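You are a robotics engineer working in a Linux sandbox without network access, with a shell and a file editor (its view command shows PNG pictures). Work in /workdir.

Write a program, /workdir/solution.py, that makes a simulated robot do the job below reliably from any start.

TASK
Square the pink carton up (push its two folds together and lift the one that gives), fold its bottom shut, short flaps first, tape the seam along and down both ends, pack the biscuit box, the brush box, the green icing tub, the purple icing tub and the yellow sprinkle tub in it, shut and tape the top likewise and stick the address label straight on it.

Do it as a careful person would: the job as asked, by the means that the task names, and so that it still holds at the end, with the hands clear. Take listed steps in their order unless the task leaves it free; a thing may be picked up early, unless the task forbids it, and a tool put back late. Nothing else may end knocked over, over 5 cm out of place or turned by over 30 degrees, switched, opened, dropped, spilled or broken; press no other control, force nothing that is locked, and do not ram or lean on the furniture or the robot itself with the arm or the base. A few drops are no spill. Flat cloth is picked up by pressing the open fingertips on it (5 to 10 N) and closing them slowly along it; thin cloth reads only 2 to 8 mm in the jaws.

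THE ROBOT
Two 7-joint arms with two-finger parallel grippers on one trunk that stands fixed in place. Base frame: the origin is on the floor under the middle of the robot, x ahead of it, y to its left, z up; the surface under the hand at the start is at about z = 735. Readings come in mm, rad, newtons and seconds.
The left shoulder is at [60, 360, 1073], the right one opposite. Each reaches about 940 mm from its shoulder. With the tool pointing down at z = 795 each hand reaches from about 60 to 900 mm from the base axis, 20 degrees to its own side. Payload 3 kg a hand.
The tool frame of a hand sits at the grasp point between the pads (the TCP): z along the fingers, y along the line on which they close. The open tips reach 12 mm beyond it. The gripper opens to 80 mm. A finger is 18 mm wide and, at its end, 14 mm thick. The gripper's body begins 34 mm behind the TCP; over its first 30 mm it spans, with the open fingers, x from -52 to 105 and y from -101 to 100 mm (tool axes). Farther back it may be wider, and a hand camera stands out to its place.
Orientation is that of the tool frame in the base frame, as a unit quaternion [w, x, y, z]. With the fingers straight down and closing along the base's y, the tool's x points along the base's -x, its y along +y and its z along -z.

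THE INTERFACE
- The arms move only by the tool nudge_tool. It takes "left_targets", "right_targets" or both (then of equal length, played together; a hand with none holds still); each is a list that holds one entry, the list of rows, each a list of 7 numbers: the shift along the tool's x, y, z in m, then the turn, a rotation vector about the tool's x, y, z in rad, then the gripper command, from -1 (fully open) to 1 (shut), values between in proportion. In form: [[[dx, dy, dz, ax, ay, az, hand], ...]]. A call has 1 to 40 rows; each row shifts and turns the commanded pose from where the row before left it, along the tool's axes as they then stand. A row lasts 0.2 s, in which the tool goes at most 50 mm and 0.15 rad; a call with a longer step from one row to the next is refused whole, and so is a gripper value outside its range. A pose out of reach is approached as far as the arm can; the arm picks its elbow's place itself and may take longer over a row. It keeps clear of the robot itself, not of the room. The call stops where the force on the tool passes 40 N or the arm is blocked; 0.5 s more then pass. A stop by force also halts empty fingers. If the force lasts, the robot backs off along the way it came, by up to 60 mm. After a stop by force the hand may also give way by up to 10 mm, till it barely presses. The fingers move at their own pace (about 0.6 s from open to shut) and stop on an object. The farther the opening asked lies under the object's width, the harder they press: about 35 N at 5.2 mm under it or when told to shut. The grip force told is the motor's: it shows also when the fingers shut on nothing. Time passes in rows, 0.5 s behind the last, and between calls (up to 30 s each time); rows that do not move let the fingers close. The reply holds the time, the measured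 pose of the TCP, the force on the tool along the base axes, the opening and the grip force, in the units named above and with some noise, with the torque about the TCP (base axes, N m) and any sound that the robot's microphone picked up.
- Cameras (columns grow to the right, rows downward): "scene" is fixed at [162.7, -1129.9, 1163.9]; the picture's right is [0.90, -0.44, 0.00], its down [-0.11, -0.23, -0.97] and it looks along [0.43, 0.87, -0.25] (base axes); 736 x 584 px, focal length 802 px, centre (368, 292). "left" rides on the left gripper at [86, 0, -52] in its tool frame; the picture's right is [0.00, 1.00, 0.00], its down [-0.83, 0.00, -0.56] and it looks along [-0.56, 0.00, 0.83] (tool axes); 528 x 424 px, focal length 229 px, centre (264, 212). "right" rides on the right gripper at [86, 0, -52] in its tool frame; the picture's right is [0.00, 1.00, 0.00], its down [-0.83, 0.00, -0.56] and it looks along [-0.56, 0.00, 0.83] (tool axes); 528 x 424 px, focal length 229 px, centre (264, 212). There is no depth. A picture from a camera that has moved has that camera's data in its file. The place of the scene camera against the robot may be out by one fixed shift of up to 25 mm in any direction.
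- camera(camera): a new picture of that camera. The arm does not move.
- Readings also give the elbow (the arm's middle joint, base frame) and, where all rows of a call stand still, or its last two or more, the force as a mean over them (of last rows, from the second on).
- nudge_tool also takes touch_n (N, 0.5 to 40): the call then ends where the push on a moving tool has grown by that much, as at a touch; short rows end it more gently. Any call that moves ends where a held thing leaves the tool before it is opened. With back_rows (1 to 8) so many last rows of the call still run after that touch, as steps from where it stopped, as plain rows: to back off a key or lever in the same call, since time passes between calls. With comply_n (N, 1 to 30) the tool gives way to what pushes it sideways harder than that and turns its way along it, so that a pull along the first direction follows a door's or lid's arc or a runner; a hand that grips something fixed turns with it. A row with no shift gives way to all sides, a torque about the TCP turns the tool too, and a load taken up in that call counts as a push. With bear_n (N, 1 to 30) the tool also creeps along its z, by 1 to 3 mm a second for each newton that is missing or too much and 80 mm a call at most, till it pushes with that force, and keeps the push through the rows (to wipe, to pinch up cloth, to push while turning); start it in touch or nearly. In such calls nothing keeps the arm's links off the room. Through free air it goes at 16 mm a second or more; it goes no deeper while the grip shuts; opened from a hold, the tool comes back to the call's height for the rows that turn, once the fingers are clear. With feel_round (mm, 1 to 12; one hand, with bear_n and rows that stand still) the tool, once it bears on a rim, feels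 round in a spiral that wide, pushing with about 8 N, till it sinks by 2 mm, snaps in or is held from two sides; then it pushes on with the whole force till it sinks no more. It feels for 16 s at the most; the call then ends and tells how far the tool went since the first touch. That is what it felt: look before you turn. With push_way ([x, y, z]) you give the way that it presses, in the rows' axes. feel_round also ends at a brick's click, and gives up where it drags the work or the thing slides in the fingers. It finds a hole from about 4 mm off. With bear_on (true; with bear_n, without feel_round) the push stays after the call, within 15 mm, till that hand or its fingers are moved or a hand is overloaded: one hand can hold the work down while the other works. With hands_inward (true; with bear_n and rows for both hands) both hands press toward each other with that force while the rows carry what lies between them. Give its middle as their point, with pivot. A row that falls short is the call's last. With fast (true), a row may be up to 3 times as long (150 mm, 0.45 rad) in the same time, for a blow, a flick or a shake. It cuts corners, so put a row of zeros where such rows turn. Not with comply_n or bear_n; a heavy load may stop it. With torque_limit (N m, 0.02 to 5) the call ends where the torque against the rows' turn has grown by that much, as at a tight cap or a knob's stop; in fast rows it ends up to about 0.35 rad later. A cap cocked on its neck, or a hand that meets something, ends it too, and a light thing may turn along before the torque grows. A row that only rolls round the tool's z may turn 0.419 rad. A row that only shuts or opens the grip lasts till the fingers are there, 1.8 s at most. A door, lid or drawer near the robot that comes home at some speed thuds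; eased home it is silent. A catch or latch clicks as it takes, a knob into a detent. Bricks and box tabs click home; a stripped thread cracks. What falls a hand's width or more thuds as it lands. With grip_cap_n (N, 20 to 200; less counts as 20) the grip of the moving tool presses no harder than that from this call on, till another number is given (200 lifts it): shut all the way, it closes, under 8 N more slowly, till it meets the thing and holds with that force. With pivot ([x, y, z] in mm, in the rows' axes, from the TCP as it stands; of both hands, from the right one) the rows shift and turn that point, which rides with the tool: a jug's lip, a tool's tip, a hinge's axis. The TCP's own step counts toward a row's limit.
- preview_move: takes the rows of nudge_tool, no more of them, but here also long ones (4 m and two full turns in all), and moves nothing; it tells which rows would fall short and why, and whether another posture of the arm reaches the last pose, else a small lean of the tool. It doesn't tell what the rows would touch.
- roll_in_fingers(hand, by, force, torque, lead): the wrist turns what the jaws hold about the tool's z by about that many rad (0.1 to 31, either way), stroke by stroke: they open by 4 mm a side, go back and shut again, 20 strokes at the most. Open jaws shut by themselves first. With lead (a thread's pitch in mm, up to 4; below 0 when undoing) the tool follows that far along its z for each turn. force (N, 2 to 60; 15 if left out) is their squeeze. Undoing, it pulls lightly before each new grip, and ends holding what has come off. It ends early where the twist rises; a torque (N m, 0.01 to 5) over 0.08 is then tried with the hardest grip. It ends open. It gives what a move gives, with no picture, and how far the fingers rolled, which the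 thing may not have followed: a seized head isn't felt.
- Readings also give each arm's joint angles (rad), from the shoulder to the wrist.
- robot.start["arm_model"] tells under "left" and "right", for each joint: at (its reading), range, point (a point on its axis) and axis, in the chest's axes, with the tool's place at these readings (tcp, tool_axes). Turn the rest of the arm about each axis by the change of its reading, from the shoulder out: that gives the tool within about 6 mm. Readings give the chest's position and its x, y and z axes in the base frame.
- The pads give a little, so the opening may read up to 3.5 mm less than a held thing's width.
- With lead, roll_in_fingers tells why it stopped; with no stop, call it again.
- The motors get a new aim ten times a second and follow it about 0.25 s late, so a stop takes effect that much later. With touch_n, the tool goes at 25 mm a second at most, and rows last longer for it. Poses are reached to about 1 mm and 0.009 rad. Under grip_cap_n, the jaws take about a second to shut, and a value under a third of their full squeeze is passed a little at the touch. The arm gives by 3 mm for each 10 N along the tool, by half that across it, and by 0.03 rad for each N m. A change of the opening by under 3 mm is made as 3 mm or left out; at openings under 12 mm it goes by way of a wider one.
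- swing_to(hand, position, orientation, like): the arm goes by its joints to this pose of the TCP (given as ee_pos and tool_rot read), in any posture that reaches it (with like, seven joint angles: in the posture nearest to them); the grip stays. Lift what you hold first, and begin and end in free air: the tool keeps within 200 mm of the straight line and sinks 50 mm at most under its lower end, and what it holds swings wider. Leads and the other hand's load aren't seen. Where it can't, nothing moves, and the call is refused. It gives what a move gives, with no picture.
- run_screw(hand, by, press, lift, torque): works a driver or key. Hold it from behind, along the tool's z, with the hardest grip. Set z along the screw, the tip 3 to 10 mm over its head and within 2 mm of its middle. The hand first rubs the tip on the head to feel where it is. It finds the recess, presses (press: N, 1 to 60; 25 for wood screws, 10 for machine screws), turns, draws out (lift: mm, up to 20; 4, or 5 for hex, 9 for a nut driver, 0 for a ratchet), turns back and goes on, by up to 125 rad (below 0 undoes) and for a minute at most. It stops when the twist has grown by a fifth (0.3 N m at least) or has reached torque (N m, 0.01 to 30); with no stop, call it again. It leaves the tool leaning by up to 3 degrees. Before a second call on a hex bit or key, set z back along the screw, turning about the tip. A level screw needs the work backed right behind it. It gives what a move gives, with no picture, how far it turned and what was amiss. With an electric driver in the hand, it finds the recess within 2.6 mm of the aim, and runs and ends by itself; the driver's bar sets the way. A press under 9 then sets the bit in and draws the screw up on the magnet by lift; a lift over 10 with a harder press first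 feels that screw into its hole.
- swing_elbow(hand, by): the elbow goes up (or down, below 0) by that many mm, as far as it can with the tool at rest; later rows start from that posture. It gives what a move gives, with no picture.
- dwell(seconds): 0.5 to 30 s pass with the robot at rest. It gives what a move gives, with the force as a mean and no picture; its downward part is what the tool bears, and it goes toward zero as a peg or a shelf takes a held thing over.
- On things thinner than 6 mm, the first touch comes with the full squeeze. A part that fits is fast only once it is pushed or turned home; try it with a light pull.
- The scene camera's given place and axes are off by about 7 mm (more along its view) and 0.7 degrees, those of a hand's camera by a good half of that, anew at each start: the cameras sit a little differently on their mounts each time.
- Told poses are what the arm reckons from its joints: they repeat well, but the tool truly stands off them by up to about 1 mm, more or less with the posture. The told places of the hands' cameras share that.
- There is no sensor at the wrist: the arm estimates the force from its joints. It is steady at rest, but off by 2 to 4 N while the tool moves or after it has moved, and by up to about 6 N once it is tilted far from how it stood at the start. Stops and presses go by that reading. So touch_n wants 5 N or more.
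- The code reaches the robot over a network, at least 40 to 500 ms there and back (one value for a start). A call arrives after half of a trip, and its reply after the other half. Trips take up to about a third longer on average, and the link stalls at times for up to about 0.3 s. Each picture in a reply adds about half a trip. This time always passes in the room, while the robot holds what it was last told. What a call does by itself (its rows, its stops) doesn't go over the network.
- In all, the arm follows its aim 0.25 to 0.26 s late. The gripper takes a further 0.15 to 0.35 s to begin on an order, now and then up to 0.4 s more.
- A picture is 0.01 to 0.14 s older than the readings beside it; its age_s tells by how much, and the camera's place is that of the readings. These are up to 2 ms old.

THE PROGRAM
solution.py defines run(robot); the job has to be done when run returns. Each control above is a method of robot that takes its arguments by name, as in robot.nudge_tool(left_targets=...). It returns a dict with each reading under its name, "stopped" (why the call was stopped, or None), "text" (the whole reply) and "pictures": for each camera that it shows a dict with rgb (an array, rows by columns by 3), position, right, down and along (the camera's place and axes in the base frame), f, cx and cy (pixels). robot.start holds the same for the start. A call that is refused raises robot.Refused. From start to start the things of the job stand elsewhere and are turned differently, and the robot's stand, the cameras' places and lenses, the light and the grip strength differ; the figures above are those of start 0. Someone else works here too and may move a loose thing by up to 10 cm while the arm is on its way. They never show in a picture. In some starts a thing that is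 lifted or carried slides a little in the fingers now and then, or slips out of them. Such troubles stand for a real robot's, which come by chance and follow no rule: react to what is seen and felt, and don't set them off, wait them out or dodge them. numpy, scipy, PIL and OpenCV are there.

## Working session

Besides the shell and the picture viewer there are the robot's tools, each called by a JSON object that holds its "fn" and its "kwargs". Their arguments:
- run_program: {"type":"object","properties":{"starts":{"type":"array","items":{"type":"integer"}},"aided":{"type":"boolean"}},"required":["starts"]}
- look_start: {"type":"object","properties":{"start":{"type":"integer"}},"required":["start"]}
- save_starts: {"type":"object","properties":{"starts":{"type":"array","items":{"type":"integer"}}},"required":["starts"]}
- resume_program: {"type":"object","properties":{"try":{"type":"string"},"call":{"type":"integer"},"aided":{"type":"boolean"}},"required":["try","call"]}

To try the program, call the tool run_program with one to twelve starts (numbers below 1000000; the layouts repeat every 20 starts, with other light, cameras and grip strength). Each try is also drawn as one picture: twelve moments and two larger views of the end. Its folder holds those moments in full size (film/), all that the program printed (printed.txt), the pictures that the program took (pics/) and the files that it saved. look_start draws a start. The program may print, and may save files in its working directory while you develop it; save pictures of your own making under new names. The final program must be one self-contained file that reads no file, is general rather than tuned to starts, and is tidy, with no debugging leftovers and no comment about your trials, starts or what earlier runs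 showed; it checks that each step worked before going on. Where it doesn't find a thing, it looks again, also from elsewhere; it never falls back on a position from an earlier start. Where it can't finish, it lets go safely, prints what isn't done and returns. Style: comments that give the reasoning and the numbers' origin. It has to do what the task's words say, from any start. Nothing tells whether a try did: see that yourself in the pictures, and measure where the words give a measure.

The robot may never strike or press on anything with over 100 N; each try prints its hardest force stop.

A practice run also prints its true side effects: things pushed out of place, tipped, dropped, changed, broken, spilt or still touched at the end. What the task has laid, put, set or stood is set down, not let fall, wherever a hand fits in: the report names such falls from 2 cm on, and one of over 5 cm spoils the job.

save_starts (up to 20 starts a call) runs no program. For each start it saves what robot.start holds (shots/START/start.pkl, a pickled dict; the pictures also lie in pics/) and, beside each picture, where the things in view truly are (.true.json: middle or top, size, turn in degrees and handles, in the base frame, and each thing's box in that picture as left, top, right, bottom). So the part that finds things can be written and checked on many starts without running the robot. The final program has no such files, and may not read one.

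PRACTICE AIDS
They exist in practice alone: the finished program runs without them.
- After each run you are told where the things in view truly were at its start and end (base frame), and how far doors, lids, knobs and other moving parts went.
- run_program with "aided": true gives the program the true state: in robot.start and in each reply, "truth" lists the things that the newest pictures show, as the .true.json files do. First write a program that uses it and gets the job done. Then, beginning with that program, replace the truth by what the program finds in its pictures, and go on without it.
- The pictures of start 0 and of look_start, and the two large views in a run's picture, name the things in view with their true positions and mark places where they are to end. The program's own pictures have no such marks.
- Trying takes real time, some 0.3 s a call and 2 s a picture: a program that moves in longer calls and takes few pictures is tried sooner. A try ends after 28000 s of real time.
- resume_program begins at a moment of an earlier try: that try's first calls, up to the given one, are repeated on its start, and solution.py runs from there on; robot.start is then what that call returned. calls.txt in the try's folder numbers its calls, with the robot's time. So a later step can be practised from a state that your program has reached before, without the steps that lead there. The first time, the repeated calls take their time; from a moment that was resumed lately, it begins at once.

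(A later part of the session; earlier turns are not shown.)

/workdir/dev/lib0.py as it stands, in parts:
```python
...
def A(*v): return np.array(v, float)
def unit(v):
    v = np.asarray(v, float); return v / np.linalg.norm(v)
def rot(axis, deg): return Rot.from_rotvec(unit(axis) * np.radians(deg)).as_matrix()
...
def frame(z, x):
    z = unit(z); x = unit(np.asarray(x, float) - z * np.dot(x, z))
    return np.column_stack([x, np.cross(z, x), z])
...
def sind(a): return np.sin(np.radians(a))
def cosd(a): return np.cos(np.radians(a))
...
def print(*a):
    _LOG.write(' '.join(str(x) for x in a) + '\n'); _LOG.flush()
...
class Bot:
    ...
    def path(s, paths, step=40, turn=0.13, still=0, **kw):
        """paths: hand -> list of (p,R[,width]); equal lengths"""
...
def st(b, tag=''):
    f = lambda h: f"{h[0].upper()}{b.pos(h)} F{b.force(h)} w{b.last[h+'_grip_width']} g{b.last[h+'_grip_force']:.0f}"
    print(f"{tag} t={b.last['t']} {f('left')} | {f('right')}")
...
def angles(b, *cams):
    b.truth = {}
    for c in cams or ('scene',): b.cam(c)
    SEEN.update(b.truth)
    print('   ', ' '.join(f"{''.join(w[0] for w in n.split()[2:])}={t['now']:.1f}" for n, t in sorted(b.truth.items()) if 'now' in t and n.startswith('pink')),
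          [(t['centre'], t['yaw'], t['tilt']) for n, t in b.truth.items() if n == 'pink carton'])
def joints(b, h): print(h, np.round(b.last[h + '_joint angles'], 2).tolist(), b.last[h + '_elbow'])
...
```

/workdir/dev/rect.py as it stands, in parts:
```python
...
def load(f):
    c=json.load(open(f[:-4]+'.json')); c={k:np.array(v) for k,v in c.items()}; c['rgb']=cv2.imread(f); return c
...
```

```bash
cd /workdir; cat dev/gun0.py dev/e4.py dev/kin.py dev/off.py dev/maps.py dev/rect.py dev/mont.py dev/last.sh
```

```text
def gun_truth(b, *cams):
    b.truth = {}
    for c in cams or ('scene',): b.cam(c)
    g = b.truth.get('red tape gun')
    if g:
        R, p = b.R('right'), b.pos('right')
        print('   gun', g['centre'], g['yaw'], g['tilt'], 'in tool: centre', R.T @ (A(*g['centre']) - p), 'handle', R.T @ (A(*g['handles'][0]) - p), 'torque', b.last['right_torque'])
    print([ (n, {k: v for k, v in t.items() if k != 'name'}) for n, t in b.truth.items() if 'tape' in n and n != 'red tape gun'])
GRIP = A(42, 0, 0); ROLLER = A(235.7, -30.1, 0)
G2T = rot(Y, -23) @ DOWN      # tool axes in the gun's frame
def gun_pose(roller, s, lam):
    """roller centre, travel direction s, lean lam (deg, handle leading +)"""
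    gx = -(s * sind(lam) + Z * cosd(lam)); gy = -(s * cosd(lam) - Z * sind(lam))
    G = np.column_stack([gx, gy, np.cross(gx, gy)])
    return roller + G @ (GRIP - ROLLER), G @ G2T
def gun_truth(b, *cams):
    b.truth = {}
    for c in cams or ('scene',): b.cam(c)
    g = b.truth.get('red tape gun')
    if g:
        R, p = b.R('right'), b.pos('right')
        print('   gun', g['centre'], g['yaw'], g['tilt'], 'in tool: centre', R.T @ (A(*g['centre']) - p), 'handle', R.T @ (A(*g['handles'][0]) - p), 'torque', b.last['right_torque'])
    print([ (n, {k: v for k, v in t.items() if k != 'name'}) for n, t in b.truth.items() if 'tape' in n and n != 'red tape gun'])
GRIP = A(42, 0, 0); ROLLER = A(235.7, -30.1, 0)
G2T = rot(Y, -19) @ DOWN      # tool axes in the gun's frame
def gun_pose(roller, s, lam):
    """roller centre, travel direction s, lean lam (deg, handle leading +)"""
    gx = -(s * sind(lam) + Z * cosd(lam)); gy = -(s * cosd(lam) - Z * sind(lam))
    G = np.column_stack([gx, gy, np.cross(gx, gy)])
    return roller + G @ (GRIP - ROLLER), G @ G2T
def run(robot):
    b = Bot(robot)
    g = b.truth['red tape gun']; G = rot(Z, g['yaw'])
    p = A(*g['handles'][0]) + G @ GRIP; R = G @ G2T
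    print(R)
    b.path({'right': [(p + Z * 120, R, 50), (p + Z * 30, R)]})
    b.move('right', p, step=5); st(b)
    b.jaws('right', 0, still=4); st(b, 'gripped'); gun_truth(b)
    b.by('right', Z * 20, step=4, still=3); st(b, 'lifted')
    b.by('right', Z * 150, step=20, still=3); st(b, 'lifted');  gun_truth(b)
    b.move('left', A(560, 300, 1000))
    s = A(-sind(10), cosd(10), 0)
    b.path({'right': [(A(560, -300, 1050), None), gun_pose(A(520, -170, 830), s, 15)]}, step=25, turn=0.08); st(b, 'upright'); joints(b, 'right'); gun_truth(b)
    b.move('right', *gun_pose(A(520, -170, 770), s, 15), step=10, still=3); st(b)
    b.by('right', -Z * 30, step=1.5, touch_n=6); st(b, 'touch'); gun_truth(b)
    for k in range(4):
        b.by('right', s * 25, step=4); st(b, 'drag'); gun_truth(b)
    b.by('right', Z * 30, step=4); st(b, 'lift'); gun_truth(b)
    angles(b)
class Kin:
    def __init__(s, model, chest):
        s.q0 = np.array(model['at']); s.lim = np.array(model['range'])
        s.pt = np.array(model['point']) + chest; s.ax = np.array([unit(a) for a in model['axis']])
        s.tcp = np.array(model['tcp']) + chest; s.R0 = np.array(model['tool_axes']).T
    def fk(s, q):
        """TCP, tool axes, joint points, joint axes"""
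        Rs = Rot.from_rotvec(s.ax * (q - s.q0)[:, None]).as_matrix()
        R = np.eye(3); t = np.zeros(3); pts = np.empty((7, 3)); axs = np.empty((7, 3))
        for i in range(7):
            pts[i] = R @ s.pt[i] + t; axs[i] = R @ s.ax[i]
            R = R @ Rs[i]; t = pts[i] - R @ s.pt[i]
        return R @ s.tcp + t, R @ s.R0, pts, axs
    def ik(s, p, R, q, pull=0.0, iters=60):
        q = np.array(q, float); mid = s.lim.mean(1); half = (s.lim[:, 1] - s.lim[:, 0]) / 2
        for k in range(iters):
            P, Q, pts, axs = s.fk(q)
            e = np.r_[(p - P) / 300, Rot.from_matrix(R @ Q.T).as_rotvec()]
            J = np.vstack([np.cross(axs, P - pts).T / 300, axs.T])
            Ji = J.T @ np.linalg.inv(J @ J.T + 1e-3 * np.eye(6))
            dq = Ji @ e
            if pull and k < iters - 10:
                dq += (np.eye(7) - Ji @ J) @ (-pull * ((q - mid) / half) ** 7)
            elif np.abs(e).max() < 1e-3: break
            q = np.clip(q + dq * min(1, 0.4 / (np.abs(dq).max() + 1e-9)), s.lim[:, 0], s.lim[:, 1])
        return q, np.abs(e).max()
    def margin(s, q): return np.minimum(q - s.lim[:, 0], s.lim[:, 1] - q)
import pickle, os
os.chdir('/workdir')
src=open('dev/lib0.py').read().replace("_LOG = open('log.txt', 'w')","import sys; _LOG=sys.stdout")
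exec(src); exec(open('dev/kin.py').read())
S0=pickle.load(open('shots/0/start.pkl','rb'))
K={h:Kin(S0['arm_model'][h],np.array(S0['chest position'])) for h in HANDS}
np.set_printoptions(precision=2,suppress=True,linewidth=200)
def best(h,p,R,n=12,seed=0):
    k=K[h]; rng=np.random.default_rng(seed); out=[]
    for i in range(n):
        q0=k.q0+(rng.normal(0,0.8,7) if i else 0)
        q,e=k.ik(np.array(p,float),R,np.clip(q0,k.lim[:,0],k.lim[:,1]),pull=0.5)
        if e<3e-3: out.append((k.margin(q).min(),q,k.fk(q)[2][3]))
    return sorted(out,key=lambda t:-t[0])
import sys; sys.path.insert(0,'dev')
from rect import *
def things(i):
    seen={}
    for c in ['scene','right','left']:
        for t in json.load(open(f'shots/{i}/pics/000_{c}.true.json'))['things']: seen[t['name']]=t
    return seen
if __name__=='__main__':
  ims=[]
  for i in range(20):
    out=np.zeros((2,),np.uint8)
    L=rect(load(f'shots/{i}/pics/000_left.png'),[0,0,738],[0,-1,0],[1,0,0],[-650,650],[150,1000],0.33,0)
    R=rect(load(f'shots/{i}/pics/000_right.png'),[0,0,738],[0,-1,0],[1,0,0],[-650,650],[150,1000],0.33,0)
    S=rect(load(f'shots/{i}/pics/000_scene.png'),[0,0,738],[0,-1,0],[1,0,0],[-650,650],[150,1000],0.33,0)
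    im=S.copy(); h=im.shape[1]//2
    mL=L.sum(2)>0; mR=R.sum(2)>0
    mL[:,h-20:]=False; mR[:,:h-20]=False
    for m in (mL,mR): m[:70]=False
    im[mL]=L[mL]; im[mR]=R[mR]
    px=lambda x,y:(int((650-y)*0.33),int((1000-x)*0.33))
    for n,t in things(i).items():
        if 'centre' in t and 'size' in t:
            a=np.radians(t['yaw']); u=np.array([np.cos(a),np.sin(a)]); v=np.array([-u[1],u[0]])
            pts=[px(*(np.array(t['centre'][:2])+u*t['size'][0]/2*s1+v*t['size'][1]/2*s2)) for s1,s2 in [(1,1),(1,-1),(-1,-1),(-1,1)]]
            cv2.polylines(im,[np.array(pts)],True,(255,255,0),1)
    cv2.line(im,px(500,-20),px(500,20),(0,0,255)); cv2.line(im,px(480,0),px(520,0),(0,0,255))
    cv2.putText(im,str(i),(5,20),0,0.7,(0,0,255),2); ims.append(im)
  cv2.imwrite('v/a.png',np.vstack([np.hstack(ims[j*4:j*4+4]) for j in range(5)]))
import sys,cv2,numpy as np,json
def load(f):
    c=json.load(open(f[:-4]+'.json')); c={k:np.array(v) for k,v in c.items()}; c['rgb']=cv2.imread(f); return c
def proj(c,P):
    d=np.asarray(P,float)-c['position']; z=d@c['along']
    return np.stack([c['cx']+c['f']*(d@c['right'])/z-0.5, c['cy']+c['f']*(d@c['down'])/z-0.5],-1)
def rect(c,o,u,v,ur,vr,s,grid=10):
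    o,u,v=map(lambda a:np.array(a,float),(o,u,v))
    U,V=np.meshgrid(np.arange(ur[0],ur[1],1/s),np.arange(vr[1],vr[0],-1/s))
    px=proj(c,o+U[...,None]*u+V[...,None]*v).astype(np.float32)
    im=cv2.remap(c['rgb'],px[...,0],px[...,1],cv2.INTER_CUBIC)
    if grid:
        ov=im.copy()
        for a in range(int(np.ceil(ur[0]/grid))*grid,int(ur[1]),grid):
            x=int((a-ur[0])*s); cv2.line(ov,(x,0),(x,im.shape[0]),(255,255,0),1); cv2.putText(im,str(a),(x+1,10),0,0.35,(255,0,0),1);cv2.putText(ov,str(a),(x+1,10),0,0.35,(255,0,0),1)
        for a in range(int(np.ceil(vr[0]/grid))*grid,int(vr[1]),grid):
            y=int((vr[1]-a)*s); cv2.line(ov,(0,y),(im.shape[1],y),(255,255,0),1); cv2.putText(im,str(a),(0,y-1),0,0.35,(255,0,0),1);cv2.putText(ov,str(a),(0,y-1),0,0.35,(255,0,0),1)
        im=cv2.addWeighted(im,0.7,ov,0.3,0)
    return im
import sys,cv2,numpy as np,glob,os
# usage: mont.py out cols scale files...
out,cols,sc=sys.argv[1],int(sys.argv[2]),float(sys.argv[3])
ims=[]
for f in sys.argv[4:]:
    crop=None
    if '@' in f:
        f,c=f.split('@'); crop=[int(x) for x in c.split(',')]
    im=cv2.imread(f)
    if crop: im=im[crop[1]:crop[3],crop[0]:crop[2]]
    im=cv2.resize(im,None,fx=sc,fy=sc,interpolation=cv2.INTER_CUBIC if sc>1 else cv2.INTER_AREA)
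    cv2.putText(im,os.path.basename(f)[:-4],(3,14),0,0.5,(0,0,255),1); ims.append(im)
H=max(i.shape[0] for i in ims);W=max(i.shape[1] for i in ims)
rows=(len(ims)+cols-1)//cols
c=np.zeros((rows*H,cols*W,3),np.uint8)
for k,i in enumerate(ims): c[k//cols*H:k//cols*H+i.shape[0],k%cols*W:k%cols*W+i.shape[1]]=i
cv2.imwrite(out,c)
#!/bin/bash
d=$(ls -d /workdir/runs/*/ | tail -1); echo $d; cut -c1-${1:-260} $d/log.txt
```

View /workdir/start0/pics/000_scene.png

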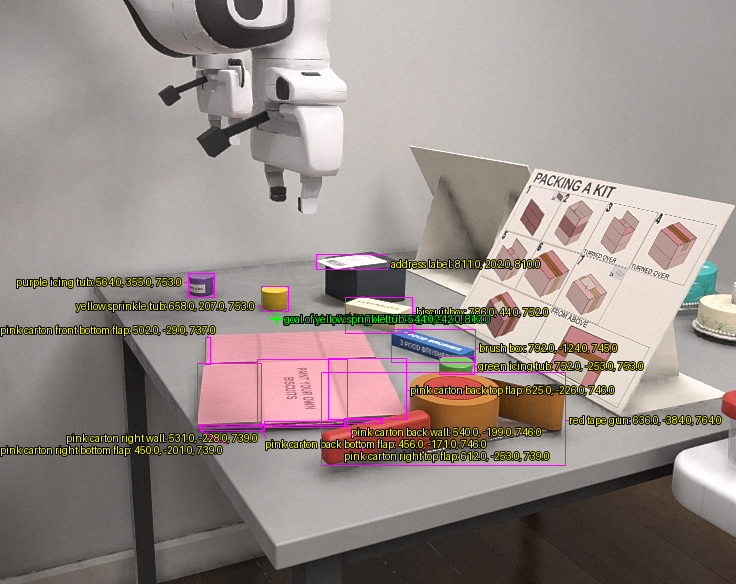

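```bash
cd /workdir; python dev/maps.py; python - <<'E'
import json
for c in ['scene']:
    for t in json.load(open(f'shots/0/pics/000_{c}.true.json'))['things']: print(t)
E
ls runs/011_start4 runs/010_start4; cat runs/010_start4/log.txt | head -60
```

```text
{'name': 'pink carton', 'centre': [586.0, -56.0, 737.0], 'size': [210.0, 101.0, 4.0], 'yaw': -108.0, 'tilt': 0, 'foot_top_z': [735.0, 738.0]}
{'name': 'biscuit box', 'centre': [786.0, 44.0, 752.0], 'size': [105.0, 52.0, 34.0], 'yaw': -62.0, 'tilt': 0, 'foot_top_z': [735.0, 769.0], 'box': [345, 297, 412, 333]}
{'name': 'pink carton inside', 'top': [544.0, -42.0, 813.0], 'size': [198.0, 138.0], 'yaw': -108.0}
{'name': 'brush box', 'centre': [792.0, -124.0, 745.0], 'size': [140.0, 34.0, 20.0], 'yaw': -71.0, 'tilt': 0, 'foot_top_z': [735.0, 755.0], 'box': [391, 329, 475, 362]}
{'name': 'green icing tub', 'centre': [752.0, -253.0, 753.0], 'size': [48.0, 48.0, 36.0], 'yaw': -94.0, 'tilt': 0, 'foot_top_z': [735.0, 771.0], 'box': [439, 356, 474, 374]}
{'name': 'purple icing tub', 'centre': [564.0, 355.0, 753.0], 'size': [48.0, 48.0, 36.0], 'yaw': -59.0, 'tilt': 0, 'foot_top_z': [735.0, 771.0], 'box': [188, 273, 214, 297]}
{'name': 'yellow sprinkle tub', 'centre': [658.0, 207.0, 753.0], 'size': [48.0, 48.0, 36.0], 'yaw': 125.0, 'tilt': 0, 'foot_top_z': [735.0, 771.0], 'box': [261, 286, 288, 311]}
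{'name': 'address label', 'centre': [811.0, 202.0, 810.0], 'size': [76.0, 114.0, 0.0], 'yaw': -84.0, 'tilt': 0, 'foot_top_z': [809.0, 811.0], 'box': [316, 254, 387, 269]}
{'name': 'pink carton back wall', 'centre': [540.0, -199.0, 746.0], 'moves': 'turns', 'axis': [-0.95, 0.31, 0.0], 'pivot': [508.0, -299.0, 744.0], 'now': 178.0, 'shut_open': [90.0, 0.0], 'box': [257, 359, 347, 425]}
{'name': 'pink carton right wall', 'centre': [531.0, -228.0, 739.0], 'moves': 'turns', 'axis': [-0.95, 0.31, 0.0], 'pivot': [554.0, -156.0, 738.0], 'now': 2.0, 'shut_open': [90.0, 0.0], 'box': [264, 421, 344, 427]}
{'name': 'pink carton back bottom flap', 'centre': [456.0, -171.0, 746.0], 'handles': [[417.0, -195.0, 746.0]], 'moves': 'turns', 'axis': [-0.31, -0.95, 0.0], 'pivot': [492.0, -183.0, 746.0], 'now': 0.0, 'shut_open': [90.0, 0.0], 'box': [197, 363, 261, 427]}
{'name': 'pink carton right bottom flap', 'centre': [450.0, -201.0, 739.0], 'handles': [[429.0, -169.0, 739.0]], 'moves': 'turns', 'axis': [0.31, 0.95, -0.03], 'pivot': [486.0, -213.0, 739.0], 'now': -0.0, 'shut_open': [90.0, 0.0], 'box': [200, 424, 264, 430]}
{'name': 'pink carton back top flap', 'centre': [625.0, -226.0, 746.0], 'handles': [[653.0, -235.0, 746.0]], 'moves': 'turns', 'axis': [0.31, 0.95, 0.0], 'pivot': [588.0, -214.0, 746.0], 'now': 0.0, 'shut_open': [90.0, 0.0], 'box': [328, 358, 406, 419]}
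{'name': 'pink carton right top flap', 'centre': [612.0, -253.0, 739.0], 'handles': [[640.0, -263.0, 739.0]], 'moves': 'turns', 'axis': [-0.31, -0.95, 0.03], 'pivot': [575.0, -242.0, 739.0], 'now': -0.0, 'shut_open': [90.0, 0.0], 'box': [344, 418, 382, 423]}
{'name': 'red tape gun', 'centre': [636.0, -384.0, 764.0], 'size': [307.0, 125.0, 58.0], 'yaw': 3.0, 'tilt': 0, 'foot_top_z': [735.0, 793.0], 'handles': [[544.0, -407.0, 764.0]], 'box': [321, 372, 565, 465]}
{'name': 'pink carton front bottom flap', 'centre': [502.0, -29.0, 737.0], 'handles': [[484.0, 13.0, 737.0]], 'moves': 'turns', 'axis': [0.31, 0.95, 0.0], 'pivot': [538.0, -41.0, 737.0], 'now': 0.0, 'shut_open': [90.0, 0.0], 'box': [205, 337, 210, 364]}
runs/010_start4:
calls.txt
film
film.png
log.txt
pics
printed.txt
solution.py

runs/011_start4:
calls.txt
film
film.png
log.txt
pics
printed.txt
solution.py
 t=4.9 L[500.5 182.7 748.4] F[-2.1  0.2  0.6] w0.0 g19 | R[ 515.2 -230.4  754.7] F[ 1.9 -0.8  0.7] w0.0 g18
 t=7.6 L[501.9 161.5 748.2] F[-2.7 25.2  2.9] w0.0 g19 | R[ 515.1 -218.8  755.3] F[  2.9 -24.9   0.6] w0.0 g18
 t=9.4 L[501.9 161.4 748.2] F[-2.6 24.9  2.5] w0.0 g18 | R[ 515.5 -217.3  770.5] F[  1.4 -23.4   2.2] w0.0 g19
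    bw=171.5 lbf=0.0 ltf=0.0 lw=8.5 rbf=-0.0 rtf=-0.0 rw=8.5 [([505.0, 47.0, 737.0], -88.0, 0)]
 t=12.4 L[501.1 163.6 748.2] F[-0.5  1.4  1.4] w0.0 g19 | R[ 514.  -213.1  800.3] F[ 1.4 -5.7  0.7] w0.0 g19
    bw=172.3 lbf=0.0 ltf=0.0 lw=7.7 rbf=-0.0 rtf=-0.0 rw=7.7 [([504.0, 49.0, 746.0], -88.0, 5)]
 t=14.9 L[500.7 165.9 748.1] F[-2.   8.3  1.8] w0.0 g19 | R[ 514.2 -202.5  824.3] F[ 2.  -9.3  2.4] w0.0 g19
    bw=159.9 ftf=0.0 lbf=0.0 ltf=0.0 lw=20.1 rbf=-0.0 rtf=-0.0 rw=20.1 [([504.0, 50.0, 744.0], -88.0, 4)]
40 t=17.4 L[501.3 169.8 750.7] F[-1.1  7.4 -1.3] w0.0 g19 | R[ 514.2 -183.5  838.9] F[ 1.3 -7.8  5. ] w0.0 g19
    btf=0.0 bw=141.2 lbf=0.0 ltf=0.0 lw=38.8 rbf=-0.0 rtf=-0.0 rw=38.8 [([505.0, 52.0, 740.0], -88.0, 2)]
50 t=20.1 L[501.4 170.  751.4] F[-0.1  8.5 -2.5] w0.0 g19 | R[ 513.8 -166.2  857.7] F[  0.7 -10.    7.8] w0.0 g19
    btf=0.0 bw=131.3 lbf=0.0 ltf=0.0 lw=48.7 rbf=-0.0 rtf=-0.0 rw=48.7 [([505.0, 52.0, 740.0], -88.0, 2)]
60 t=22.8 L[501.4 170.4 751.4] F[-0.2  9.5 -2.5] w0.0 g19 | R[ 513.5 -146.8  873.1] F[  3.3 -11.3  12.2] w0.0 g18
    btf=0.0 bw=121.6 lbf=0.0 ltf=0.0 lw=58.5 rbf=-0.0 rtf=-0.0 rw=58.4 [([505.0, 52.0, 740.0], -88.0, 2)]
back t=29.8 L[501.7 169.2 751.8] F[ 0.1  6.3 -1.3] w0.0 g19 | R[ 514.5 -206.8  796.2] F[ 1.  -8.5  4.5] w0.0 g19
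    btf=0.0 bw=160.0 lbf=0.0 ltf=0.0 lw=20.0 rbf=-0.0 rtf=-0.0 rw=20.0 [([505.0, 52.0, 739.0], -88.0, 1)]
back t=32.3 L[501.2 166.9 751.4] F[-1.   0.9 -0.4] w0.0 g19 | R[ 514.9 -234.5  795.3] F[ 1.4 -1.8 -0.3] w0.0 g19
    bw=160.7 lbf=0.0 ltf=0.0 lw=19.3 rbf=-0.0 rtf=-0.0 rw=19.3 [([505.0, 48.0, 737.0], -88.0, 0)]
```

View /workdir/v/a.png

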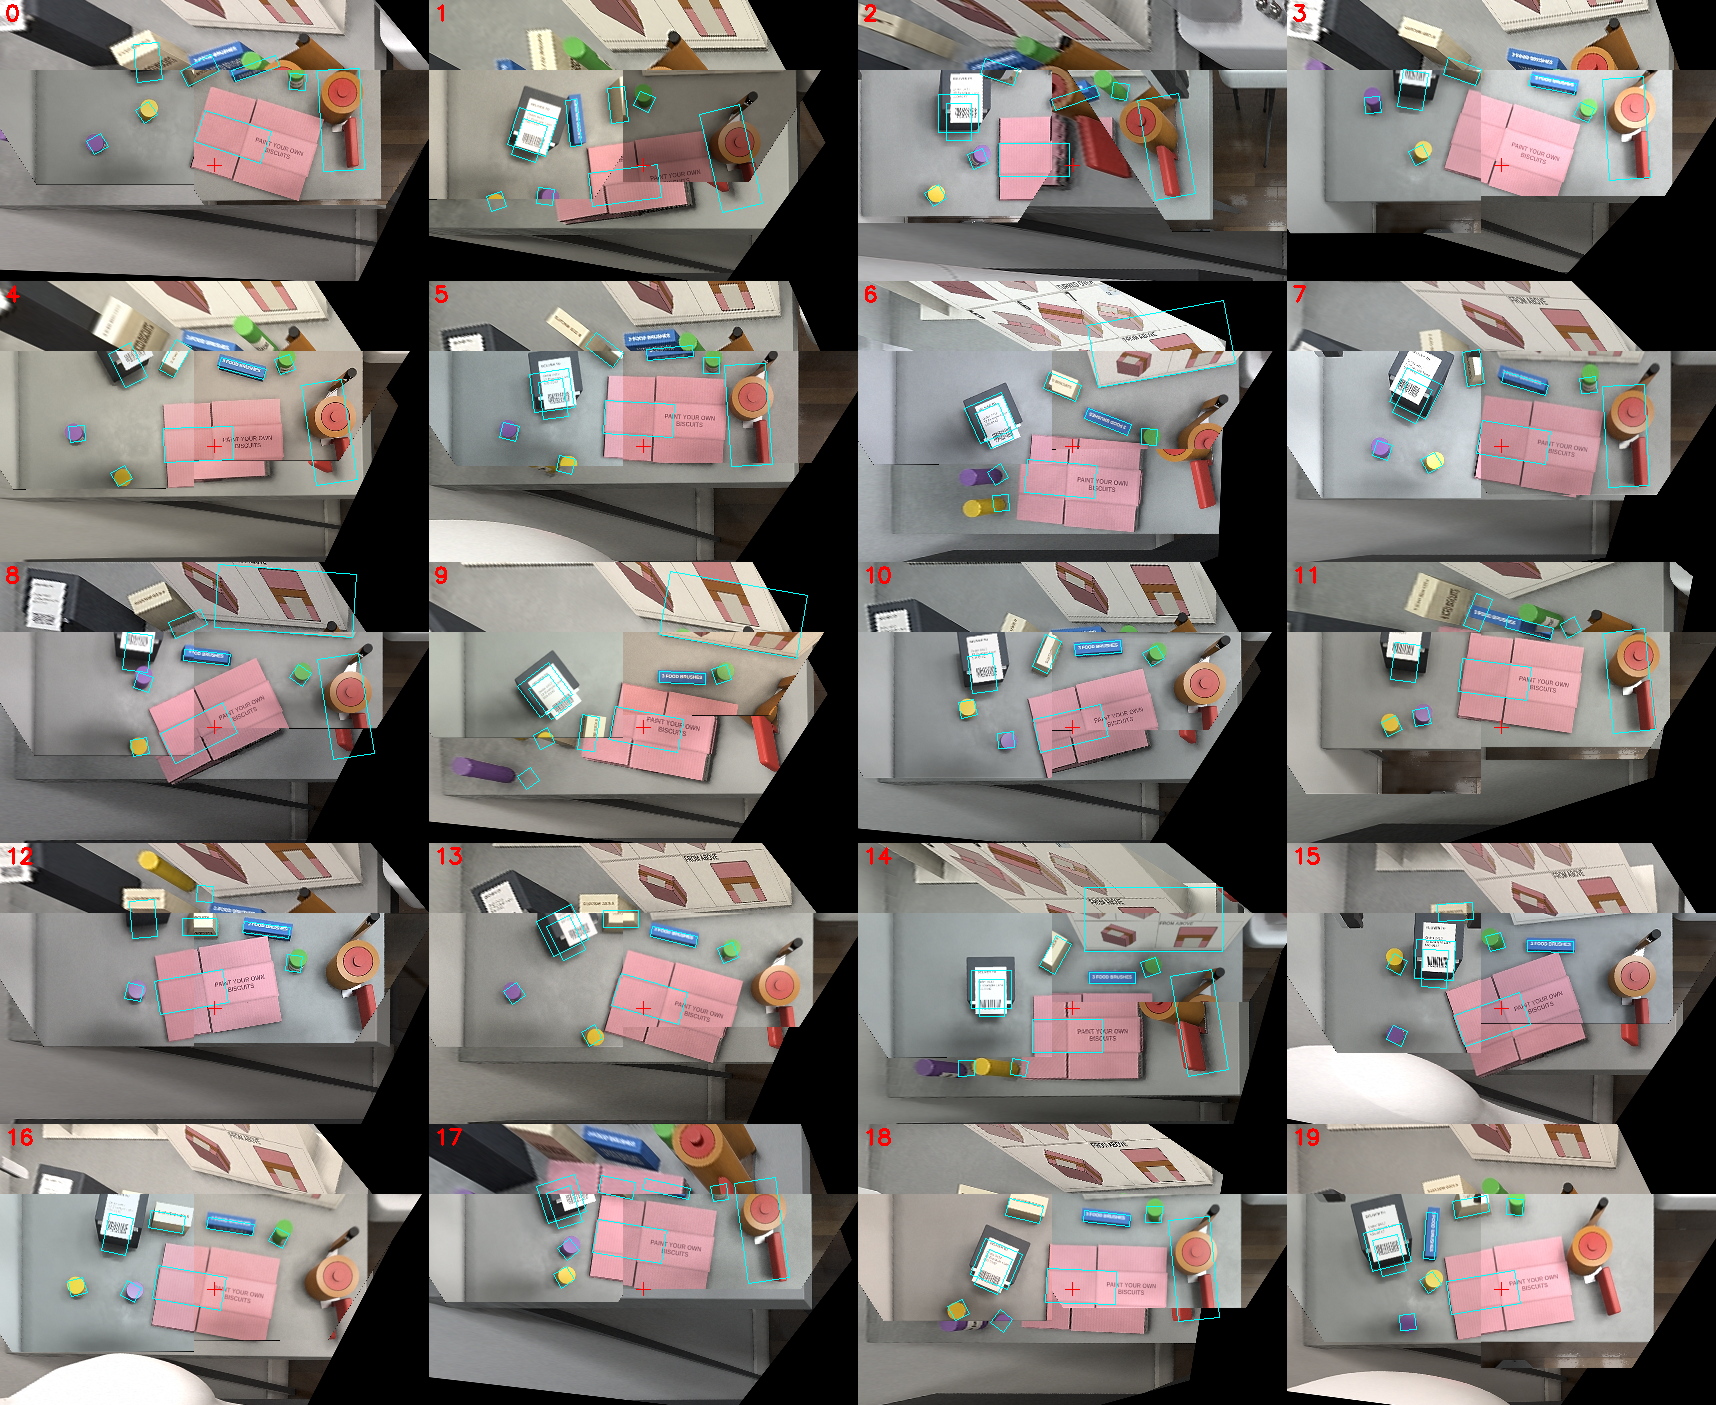

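```bash
cd /workdir; cat > dev/e6.py <<'E'
def run(robot):
    b = Bot(robot)
    c = b.truth['pink carton']; o = A(*c['centre'][:2], 0); a = np.radians(c['yaw'])
    u = A(np.cos(a), np.sin(a), 0); v = np.cross(Z, u)
    V = -30
    e = lambda a: u * cosd(a) + Z * sind(a)
    def L(p, lean):
        R = frame(e(lean - 90), e(lean)); return p - R @ A(9, 0, 12.4), R
    def Rr(p, lean):
        R = frame(e(-90 - lean), e(180 - lean)); return p - R @ A(9, 0, 12.4), R
    P = lambda uu, z: o + u * uu + v * V + Z * z
    b.path({'left': [(*L(P(-120, 880), 4), 0), L(P(-120, 760), 4)], 'right': [(*Rr(P(266, 880), 15), 0), Rr(P(266, 760), 15)]})
    b.path({'left': [L(P(-120, 737), 4)], 'right': [Rr(P(266, 745), 15)]}, step=10); st(b)
    b.path({'left': [L(P(-105 + 11, 737), 4)], 'right': [Rr(P(255 - 11, 745), 15)]}, step=5, still=3); st(b)
    arc = lambda th, ov: Rr(P(105 + 150 * cosd(th) - ov, 739.5 + 150 * sind(th)), 15)
    b.path({'right': [arc(th, 11) for th in (4, 6, 8)]}, step=3, still=2); st(b); angles(b)
    def state(th, beta, mid, ll, lr, ov, T=np.eye(3)):
        d = 210 * e(beta - th / 2) + 150 * e(beta + th / 2); n = unit(d)
        l, r = L(-d / 2 + n * ov, ll), Rr(d / 2 - n * ov, lr)
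        return (mid + T @ l[0], T @ l[1]), (mid + T @ r[0], T @ r[1])
    def go(states, **kw):
        return b.path({'left': [s[0] for s in states], 'right': [s[1] for s in states]}, **kw)
    def ontable(th, ll, lr, ov):
        d = 210 * e(0) + 150 * e(th)
        return state(th, th / 2, P(-105, 737.5) + d / 2, ll, lr, ov)
    go([ontable(12, 6, 15, 8), ontable(16, 10, 15, 6), ontable(22, 14, 15, 5), ontable(28, 18, 15, 5)], step=4, still=2); st(b, 28); angles(b)
    M = lambda z: P(70, z)
    go([state(30, 10, M(790), 25, 20, 5), state(34, 5, M(810), 35, 30, 5), state(40, 0, M(840), 45, 45, 4)], step=5, turn=0.05, still=2); st(b, 40); angles(b, 'scene', 'left', 'right')
    go([state(th, 0, M(770 + 210 * sind(th / 2)), 45, 45, 3) for th in (50, 60, 70, 80, 90)], step=6, still=2); st(b, 90); angles(b, 'scene', 'left', 'right')
    joints(b, 'left'); joints(b, 'right')
    mid = M(950) - X * 30
    go([state(90, 0, mid, 45, 45, 3, rot(u, -k)) for k in range(0, 91, 10)], step=10, turn=0.06, still=2); st(b, 'turned'); angles(b, 'scene', 'left', 'right')
    joints(b, 'left'); joints(b, 'right')
    T = rot(u, -90); mid[2] = 735 + 125.5 - V + 5
    go([state(90, 0, mid, 45, 45, 3, T)], step=6, still=2); st(b, 'low'); angles(b)
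    for th in (100, 110, 120):
        go([state(th, 0, mid, 45, 45, 3, T)], step=4, still=4); st(b, th); angles(b)
    mid[2] -= 5
    for th in (120, 110, 100, 90, 80, 70):
        go([state(th, 0, mid, 45, 45, 3, T)], step=4, still=4); st(b, th); angles(b)
E
cat dev/lib0.py dev/e6.py > solution.py
```

```text
(no output)
```

{"fn": "run_program", "kwargs": {"starts": [4], "aided": true}}

```text
start 4: the program ran to its end; ended at 60 s after 39 calls; force stops 0; side effects: none; picture: runs/014_start4/film.png
truly, at the start (base frame, mm): pink carton middle [505.0, 48.0, 737.0], turned -88.0 degrees; biscuit box middle [765.0, 119.0, 752.0], turned -30.0 degrees; pink carton inside top [460.0, 46.0, 813.0], turned -88.0 degrees; brush box middle [735.0, -85.0, 745.0], turned -105.0 degrees; green icing tub middle [747.0, -213.0, 753.0], turned -69.0 degrees; purple icing tub middle [537.0, 416.0, 753.0], turned -84.0 degrees; yellow sprinkle tub middle [409.0, 281.0, 753.0], turned -60.0 degrees; address label middle [744.0, 262.0, 810.0], turned -62.0 degrees; pink carton back top flap middle [600.0, -98.0, 746.0], turned to 0.0 degrees (shut 90.0, open 0.0); pink carton right top flap middle [597.0, -128.0, 739.0], turned to -0.0 degrees (shut 90.0, open 0.0); pink carton back wall middle [511.0, -102.0, 746.0], turned to 178.0 degrees (shut 90.0, open 0.0); pink carton right wall middle [513.0, -132.0, 739.0], turned to 2.0 degrees (shut 90.0, open 0.0); pink carton back bottom flap middle [423.0, -106.0, 746.0], turned to 0.0 degrees (shut 90.0, open 0.0); pink carton right bottom flap middle [428.0, -136.0, 739.0], turned to -0.0 degrees (shut 90.0, open 0.0); pink carton front top flap middle [594.0, 52.0, 737.0], turned to 0.0 degrees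 (shut 90.0, open 0.0); red tape gun middle [541.0, -348.0, 764.0], turned 9.0 degrees
truly, at the end (base frame, mm): pink carton middle [391.0, 30.0, 861.0], turned -131.0 degrees; brush box middle [735.0, -85.0, 745.0], turned -105.0 degrees; green icing tub middle [747.0, -213.0, 753.0], turned -69.0 degrees; pink carton left wall middle [516.0, 57.0, 861.0], turned to 85.9 degrees (shut 90.0, open 0.0); pink carton right wall middle [376.0, -105.0, 861.0], turned to 85.9 degrees (shut 90.0, open 0.0); pink carton left bottom flap middle [516.0, 57.0, 946.0], turned to 0.0 degrees (shut 90.0, open 0.0); pink carton right bottom flap middle [376.0, -104.0, 946.0], turned to -0.0 degrees (shut 90.0, open 0.0); pink carton back wall middle [501.0, -78.0, 861.0], turned to 94.1 degrees (shut 90.0, open 0.0); pink carton back bottom flap middle [501.0, -78.0, 950.0], turned to 0.0 degrees (shut 90.0, open 0.0); pink carton front bottom flap middle [391.0, 30.0, 950.0], turned to 0.0 degrees (shut 90.0, open 0.0); pink carton left top flap middle [516.0, 57.0, 777.0], turned to 0.0 degrees (shut 90.0, open 0.0); pink carton right top flap middle [376.0, -104.0, 777.0], turned to -0.0 degrees (shut 90.0, open 0.0); pink carton back top flap middle [501.0, -78.0, 773.0], turned to 0.2 degrees (shut 90.0, open 0.0); pink carton front top flap middle [391.0, 30.0, 773.0], turned to -0.0 degrees (shut 90.0, open 0.0); red tape gun middle [541.0, -348.0, 764.0], turned 9.0 degrees
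truly, parts that move: pink carton back top flap turns from 90 (shut) to 0 (open) degrees: 0 at the start, 0 to 0.2 on the way, 0.2 at the end; pink carton right top flap turns from 90 (shut) to 0 (open) degrees: -0 at the start, -0 to -0 on the way, -0 at the end; pink carton back wall turns from 90 (shut) to 0 (open) degrees: 178 at the start, 56.7 to 178 on the way, 94.1 at the end; pink carton right wall turns from 90 (shut) to 0 (open) degrees: 2 at the start, 2 to 123.3 on the way, 85.9 at the end; pink carton back bottom flap turns from 90 (shut) to 0 (open) degrees: 0 at the start, 0 to 0 on the way, 0 at the end; pink carton right bottom flap turns from 90 (shut) to 0 (open) degrees: -0 at the start, -0 to -0 on the way, -0 at the end; pink carton front top flap turns from 90 (shut) to 0 (open) degrees: 0 at the start, -0.1 to 0 on the way, -0 at the end; pink carton left wall turns from 90 (shut) to 0 (open) degrees: 2 at the start, 2 to 123.3 on the way, 85.9 at the end
```

```bash
cd /workdir; dev/last.sh
```

```text
/workdir/runs/014_start4/
 t=5.1 L[471.  175.7 749. ] F[-0.8  0.3  1.2] w0.0 g19 | R[ 484.5 -230.9  754.1] F[1.7 0.3 1.3] w0.0 g18
 t=7.6 L[472.6 160.5 748.6] F[-1.4 28.3  2.9] w0.0 g19 | R[ 485.2 -219.7  755.2] F[  3.4 -27.9   1.2] w0.0 g18
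 t=9.8 L[472.6 160.4 748.6] F[-1.5 28.1  2.6] w0.0 g18 | R[ 485.8 -217.9  771.8] F[  1.5 -25.7   2.4] w0.0 g19
    bbf=0.0 bw=171.0 fbf=0.0 lbf=0.0 ltf=0.0 lw=9.0 rbf=-0.0 rw=9.0 [([506.0, 47.0, 737.0], -88.0, 0)]
28 t=13.8 L[472.2 163.3 749.3] F[-3.6 10.1  2.2] w0.0 g18 | R[ 484.9 -202.6  818.1] F[  1.8 -12.5   5.2] w0.0 g19
    bbf=0.0 bw=151.3 fbf=0.0 lbf=0.0 ltf=0.0 lw=28.7 rbf=-0.0 rw=28.7 [([505.0, 47.0, 738.0], -88.0, 1)]
   >> the left forearm leant on something, up to 46 N
   >> hardest press of base, trunk or arm so far: 44 N
   >> stops so far: 1
   >> stopped in row 22 (left hand): the arm was blocked (forearm on something outside); the commanded pose is now the measured one
40 t=19.7 L[470.9 156.9 842.5] F[0.8 2.3 0.4] w0.0 g19 | R[ 485.1 -205.4  830.3] F[ 1.7 -3.1  0.7] w0.0 g19
    bbf=0.0 btf=0.0 bw=136.0 fbf=0.0 lbf=0.0 ltf=0.0 lw=43.9 rbf=-0.0 rtf=-0.0 rw=43.9 [([504.0, 46.0, 801.0], -88.0, 20)]
   >> hardest press of base, trunk or arm so far: 44 N
   >> stops so far: 1
90 t=25.9 L[472.7 116.2 941.6] F[-1.2 -0.2 -1. ] w0.0 g18 | R[ 481.5 -161.7  900.2] F[ 1.2 -3.   0.6] w0.0 g19
    bbf=0.0 btf=0.0 bw=87.1 fbf=0.0 lbf=0.0 ltf=0.0 lw=92.9 rbf=-0.0 rtf=-0.0 rw=92.9 [([504.0, 31.0, 862.0], -89.0, 46)]
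left [-1.25, 0.44, 1.66, 2.6, 0.86, 0.38, 1.18] [178.0, 454.0, 1363.1]
right [0.09, 0.09, 0.17, 2.52, 1.24, 0.8, 0.76] [167.9, -337.0, 1380.1]
   >> hardest press of base, trunk or arm so far: 44 N
   >> stops so far: 1
turned t=34.1 L[465.2 116.8 950.6] F[-1.2  0.6 -1.5] w0.0 g19 | R[ 433.  -163.2  950.6] F[ 4.7  0.2 -0.7] w0.0 g18
    bbf=0.0 btf=0.0 bw=87.4 fbf=0.0 ftf=0.0 lbf=0.0 ltf=0.0 lw=92.6 rbf=-0.0 rtf=-0.0 rw=92.6 [([388.0, 28.0, 916.0], -134.0, 90)]
left [0.12, 0.55, 0.0, 1.99, 1.02, 1.91, 2.07] [294.2, 332.0, 1299.0]
right [-0.03, 0.5, 0.09, 2.08, 0.87, 1.92, 2.02] [284.0, -359.0, 1309.9]
   >> hardest press of base, trunk or arm so far: 44 N
   >> stops so far: 1
low t=37.9 L[464.8 116.9 895.9] F[-1.7  0.8  0. ] w0.0 g18 | R[ 432.4 -162.5  896.2] F[ 4.4 -2.7  0.8] w0.0 g19
    bbf=0.0 btf=-0.0 bw=87.1 fbf=0.0 ftf=0.0 lbf=0.0 ltf=0.0 lw=92.9 rbf=-0.0 rtf=-0.0 rw=92.9 [([388.0, 28.0, 861.0], -134.0, 90)]
   >> hardest press of base, trunk or arm so far: 44 N
   >> stops so far: 1
100 t=40.2 L[467.2 105.8 895.7] F[-0.7  1.2  1.1] w0.0 g19 | R[ 430.5 -151.5  895.8] F[ 4.9 -3.  -0.6] w0.0 g19
    bbf=0.0 btf=-0.0 bw=77.3 fbf=0.0 ftf=0.0 lbf=0.0 ltf=0.0 lw=102.7 rbf=-0.0 rtf=-0.0 rw=102.7 [([384.0, 23.0, 861.0], -139.0, 90)]
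   >> hardest press of base, trunk or arm so far: 44 N
   >> stops so far: 1
110 t=42.7 L[468.7  93.2 895.7] F[-2.1  1.2 -0.2] w0.0 g19 | R[ 428.6 -138.7  895.7] F[ 2.  -2.6  1.5] w0.0 g19
    bbf=0.0 btf=-0.0 bw=67.1 fbf=0.0 ftf=0.0 lbf=0.0 ltf=0.0 lw=112.9 rbf=-0.0 rtf=-0.0 rw=112.9 [([380.0, 17.0, 861.0], -144.0, 90)]
   >> hardest press of base, trunk or arm so far: 44 N
   >> stops so far: 1
120 t=45.2 L[470.6  79.9 895.8] F[-1.8  1.8 -1.6] w0.0 g18 | R[ 426.5 -125.4  895.6] F[ 3.8 -3.3  1.1] w0.0 g18
    bbf=0.0 btf=-0.0 bw=56.7 fbf=0.0 ftf=0.0 lbf=0.0 ltf=0.0 lw=123.3 rbf=-0.0 rtf=-0.0 rw=123.3 [([377.0, 11.0, 861.0], -149.0, 90)]
   >> hardest press of base, trunk or arm so far: 44 N
   >> stops so far: 1
120 t=47.3 L[470.8  80.4 891.3] F[-1.6  1.  -0.4] w0.0 g19 | R[ 426.4 -125.8  891.4] F[ 4.7 -1.5  2.1] w0.0 g18
    bbf=0.0 btf=0.0 bw=57.0 fbf=0.0 ftf=-0.1 lbf=0.0 ltf=0.0 lw=123.0 rbf=-0.0 rtf=-0.0 rw=123.0 [([377.0, 11.0, 861.0], -149.0, 90)]
   >> hardest press of base, trunk or arm so far: 44 N
   >> stops so far: 1
110 t=49.9 L[468.8  93.  891.2] F[-1.  -1.8 -1. ] w0.0 g19 | R[ 428.6 -139.   891.4] F[ 4.1 -0.8  1.5] w0.0 g19
    bbf=0.0 btf=0.1 bw=66.9 fbf=0.0 ftf=-0.1 lbf=0.0 ltf=0.0 lw=113.1 rbf=-0.0 rtf=-0.0 rw=113.1 [([380.0, 17.0, 861.0], -144.0, 90)]
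   >> hardest press of base, trunk or arm so far: 44 N
   >> stops so far: 1
100 t=52.4 L[466.9 105.2 890.9] F[-0.6 -0.9  0.1] w0.0 g19 | R[ 430.7 -151.2  891.7] F[4.  0.1 0.8] w0.0 g19
    bbf=0.0 btf=0.2 bw=77.0 fbf=0.0 ftf=-0.0 lbf=0.0 ltf=0.0 lw=103.0 rbf=-0.0 rtf=-0.0 rw=103.0 [([384.0, 22.0, 861.0], -139.0, 90)]
   >> hardest press of base, trunk or arm so far: 44 N
   >> stops so far: 1
90 t=54.7 L[464.7 116.9 890.8] F[-2.2 -2.8  1.1] w0.0 g19 | R[ 432.8 -162.6  891.4] F[ 0.8 -2.3  1.8] w0.0 g19
    bbf=0.0 btf=0.2 bw=87.0 fbf=0.0 ftf=-0.0 lbf=0.0 ltf=0.0 lw=92.9 rbf=-0.0 rtf=-0.0 rw=92.9 [([388.0, 27.0, 861.0], -134.0, 90)]
   >> hardest press of base, trunk or arm so far: 44 N
   >> stops so far: 1
80 t=57.0 L[462.7 126.7 890.8] F[ 0.  -1.7 -1.5] w0.0 g19 | R[ 434.3 -172.7  891.6] F[ 4.  -1.7  0.8] w0.0 g19
    bbf=0.0 btf=0.2 bw=94.1 fbf=0.0 ftf=-0.0 lbf=0.0 ltf=0.0 lw=85.9 rbf=-0.0 rtf=-0.0 rw=85.9 [([391.0, 30.0, 861.0], -131.0, 90)]
   >> hardest press of base, trunk or arm so far: 44 N
   >> stops so far: 1
70 t=59.3 L[460.4 136.3 890.7] F[-0.4 -1.  -2.1] w0.0 g19 | R[ 437.  -182.6  891.5] F[ 3.  -0.4  1. ] w0.0 g18
    bbf=0.0 btf=0.2 bw=94.1 fbf=0.0 ftf=-0.0 lbf=0.0 ltf=0.0 lw=85.9 rbf=-0.0 rtf=-0.0 rw=85.9 [([391.0, 30.0, 861.0], -131.0, 90)]
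```

View /workdir/runs/014_start4/film.png

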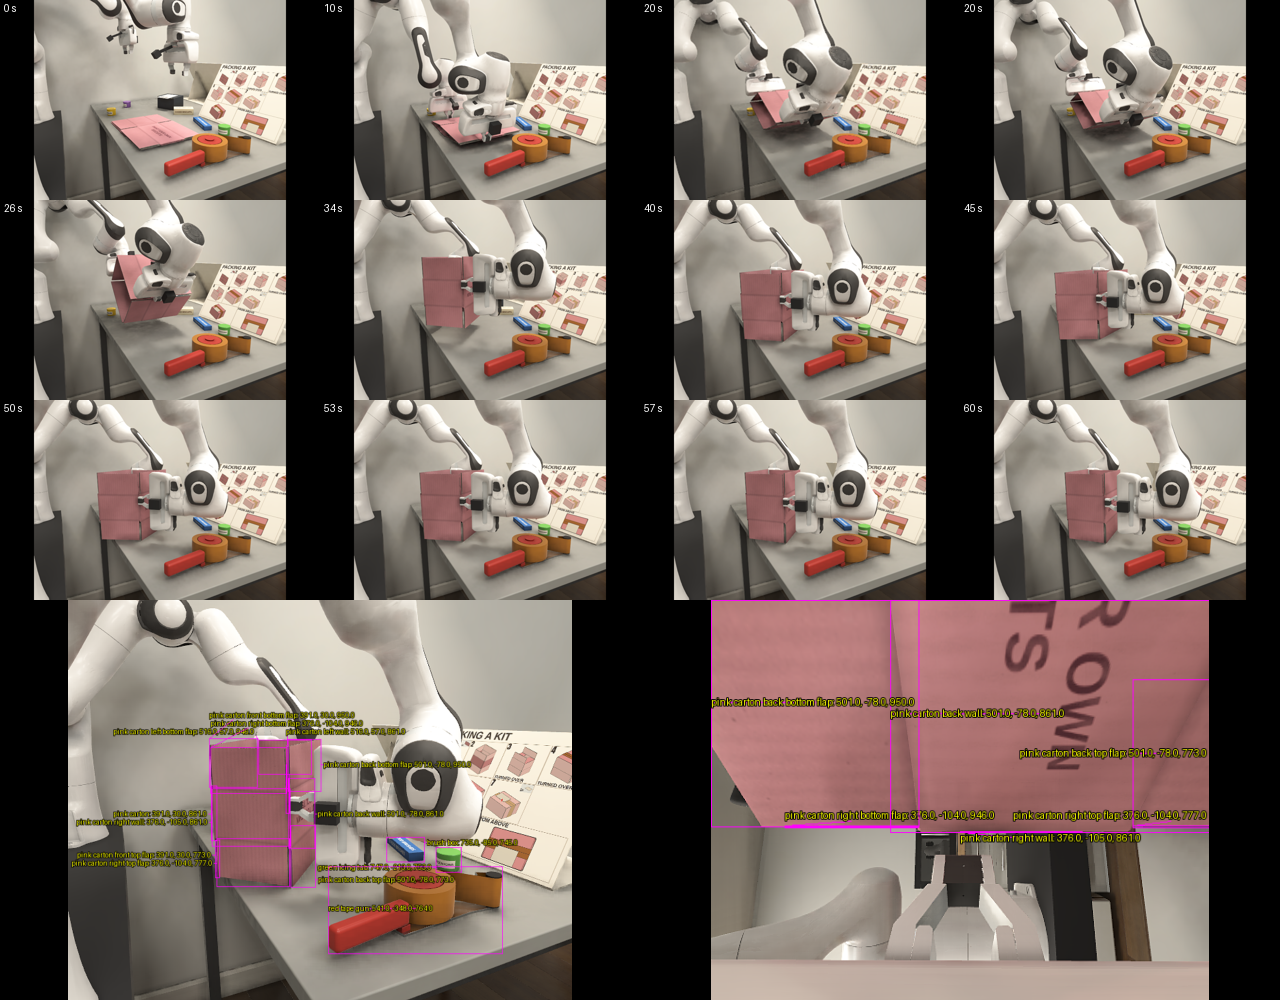

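```bash
cd /workdir; ls runs/014_start4/film runs/014_start4/pics | head -60; cat runs/014_start4/calls.txt | head -20; python dev/mont.py v/a.png 2 1 $(ls runs/014_start4/film/* | sed -n 3p) runs/014_start4/pics/003_scene.png runs/014_start4/pics/004_left.png runs/014_start4/pics/005_right.png
```

```text
runs/014_start4/film:
00_0s.png
01_10s.png
02_20s.png
03_20s.png
04_26s.png
05_34s.png
06_40s.png
07_45s.png
08_50s.png
09_53s.png
10_57s.png
11_60s.png

runs/014_start4/pics:
000_left.json
000_left.png
000_right.json
000_right.png
000_scene.json
000_scene.png
006_scene.json
006_scene.png
008_scene.json
008_scene.png
011_scene.json
011_scene.png
012_left.json
012_left.png
013_right.json
013_right.png
016_scene.json
016_scene.png
017_left.json
017_left.png
018_right.json
018_right.png
021_scene.json
021_scene.png
022_left.json
022_left.png
023_right.json
023_right.png
025_scene.json
025_scene.png
027_scene.json
027_scene.png
029_scene.json
029_scene.png
031_scene.json
031_scene.png
033_scene.json
033_scene.png
035_scene.json
035_scene.png
037_scene.json
037_scene.png
039_scene.json
039_scene.png
041_scene.json
1 3.8 s nudge_tool
2 5.1 s nudge_tool
3 7.6 s nudge_tool
4 9.8 s nudge_tool
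5 10.0 s camera
6 13.8 s nudge_tool
7 13.9 s camera
8 19.7 s nudge_tool
9 19.9 s camera
10 20.1 s camera
11 20.3 s camera
12 25.9 s nudge_tool
13 26.0 s camera
14 26.3 s camera
15 26.5 s camera
16 34.1 s nudge_tool
17 34.2 s camera
18 34.5 s camera
19 34.7 s camera
20 37.9 s nudge_tool[ WARN:0@0.020] global loadsave.cpp:275 findDecoder imread_('runs/014_start4/pics/003_scene.png'): can't open/read file: check file path/integrity
Traceback (most recent call last):
  File "/workdir/dev/mont.py", line 11, in <module>
    im=cv2.resize(im,None,fx=sc,fy=sc,interpolation=cv2.INTER_CUBIC if sc>1 else cv2.INTER_AREA)
cv2.error: OpenCV(4.12.0) /io/opencv/modules/imgproc/src/resize.cpp:4208: error: (-215:Assertion failed) !ssize.empty() in function 'resize'
```

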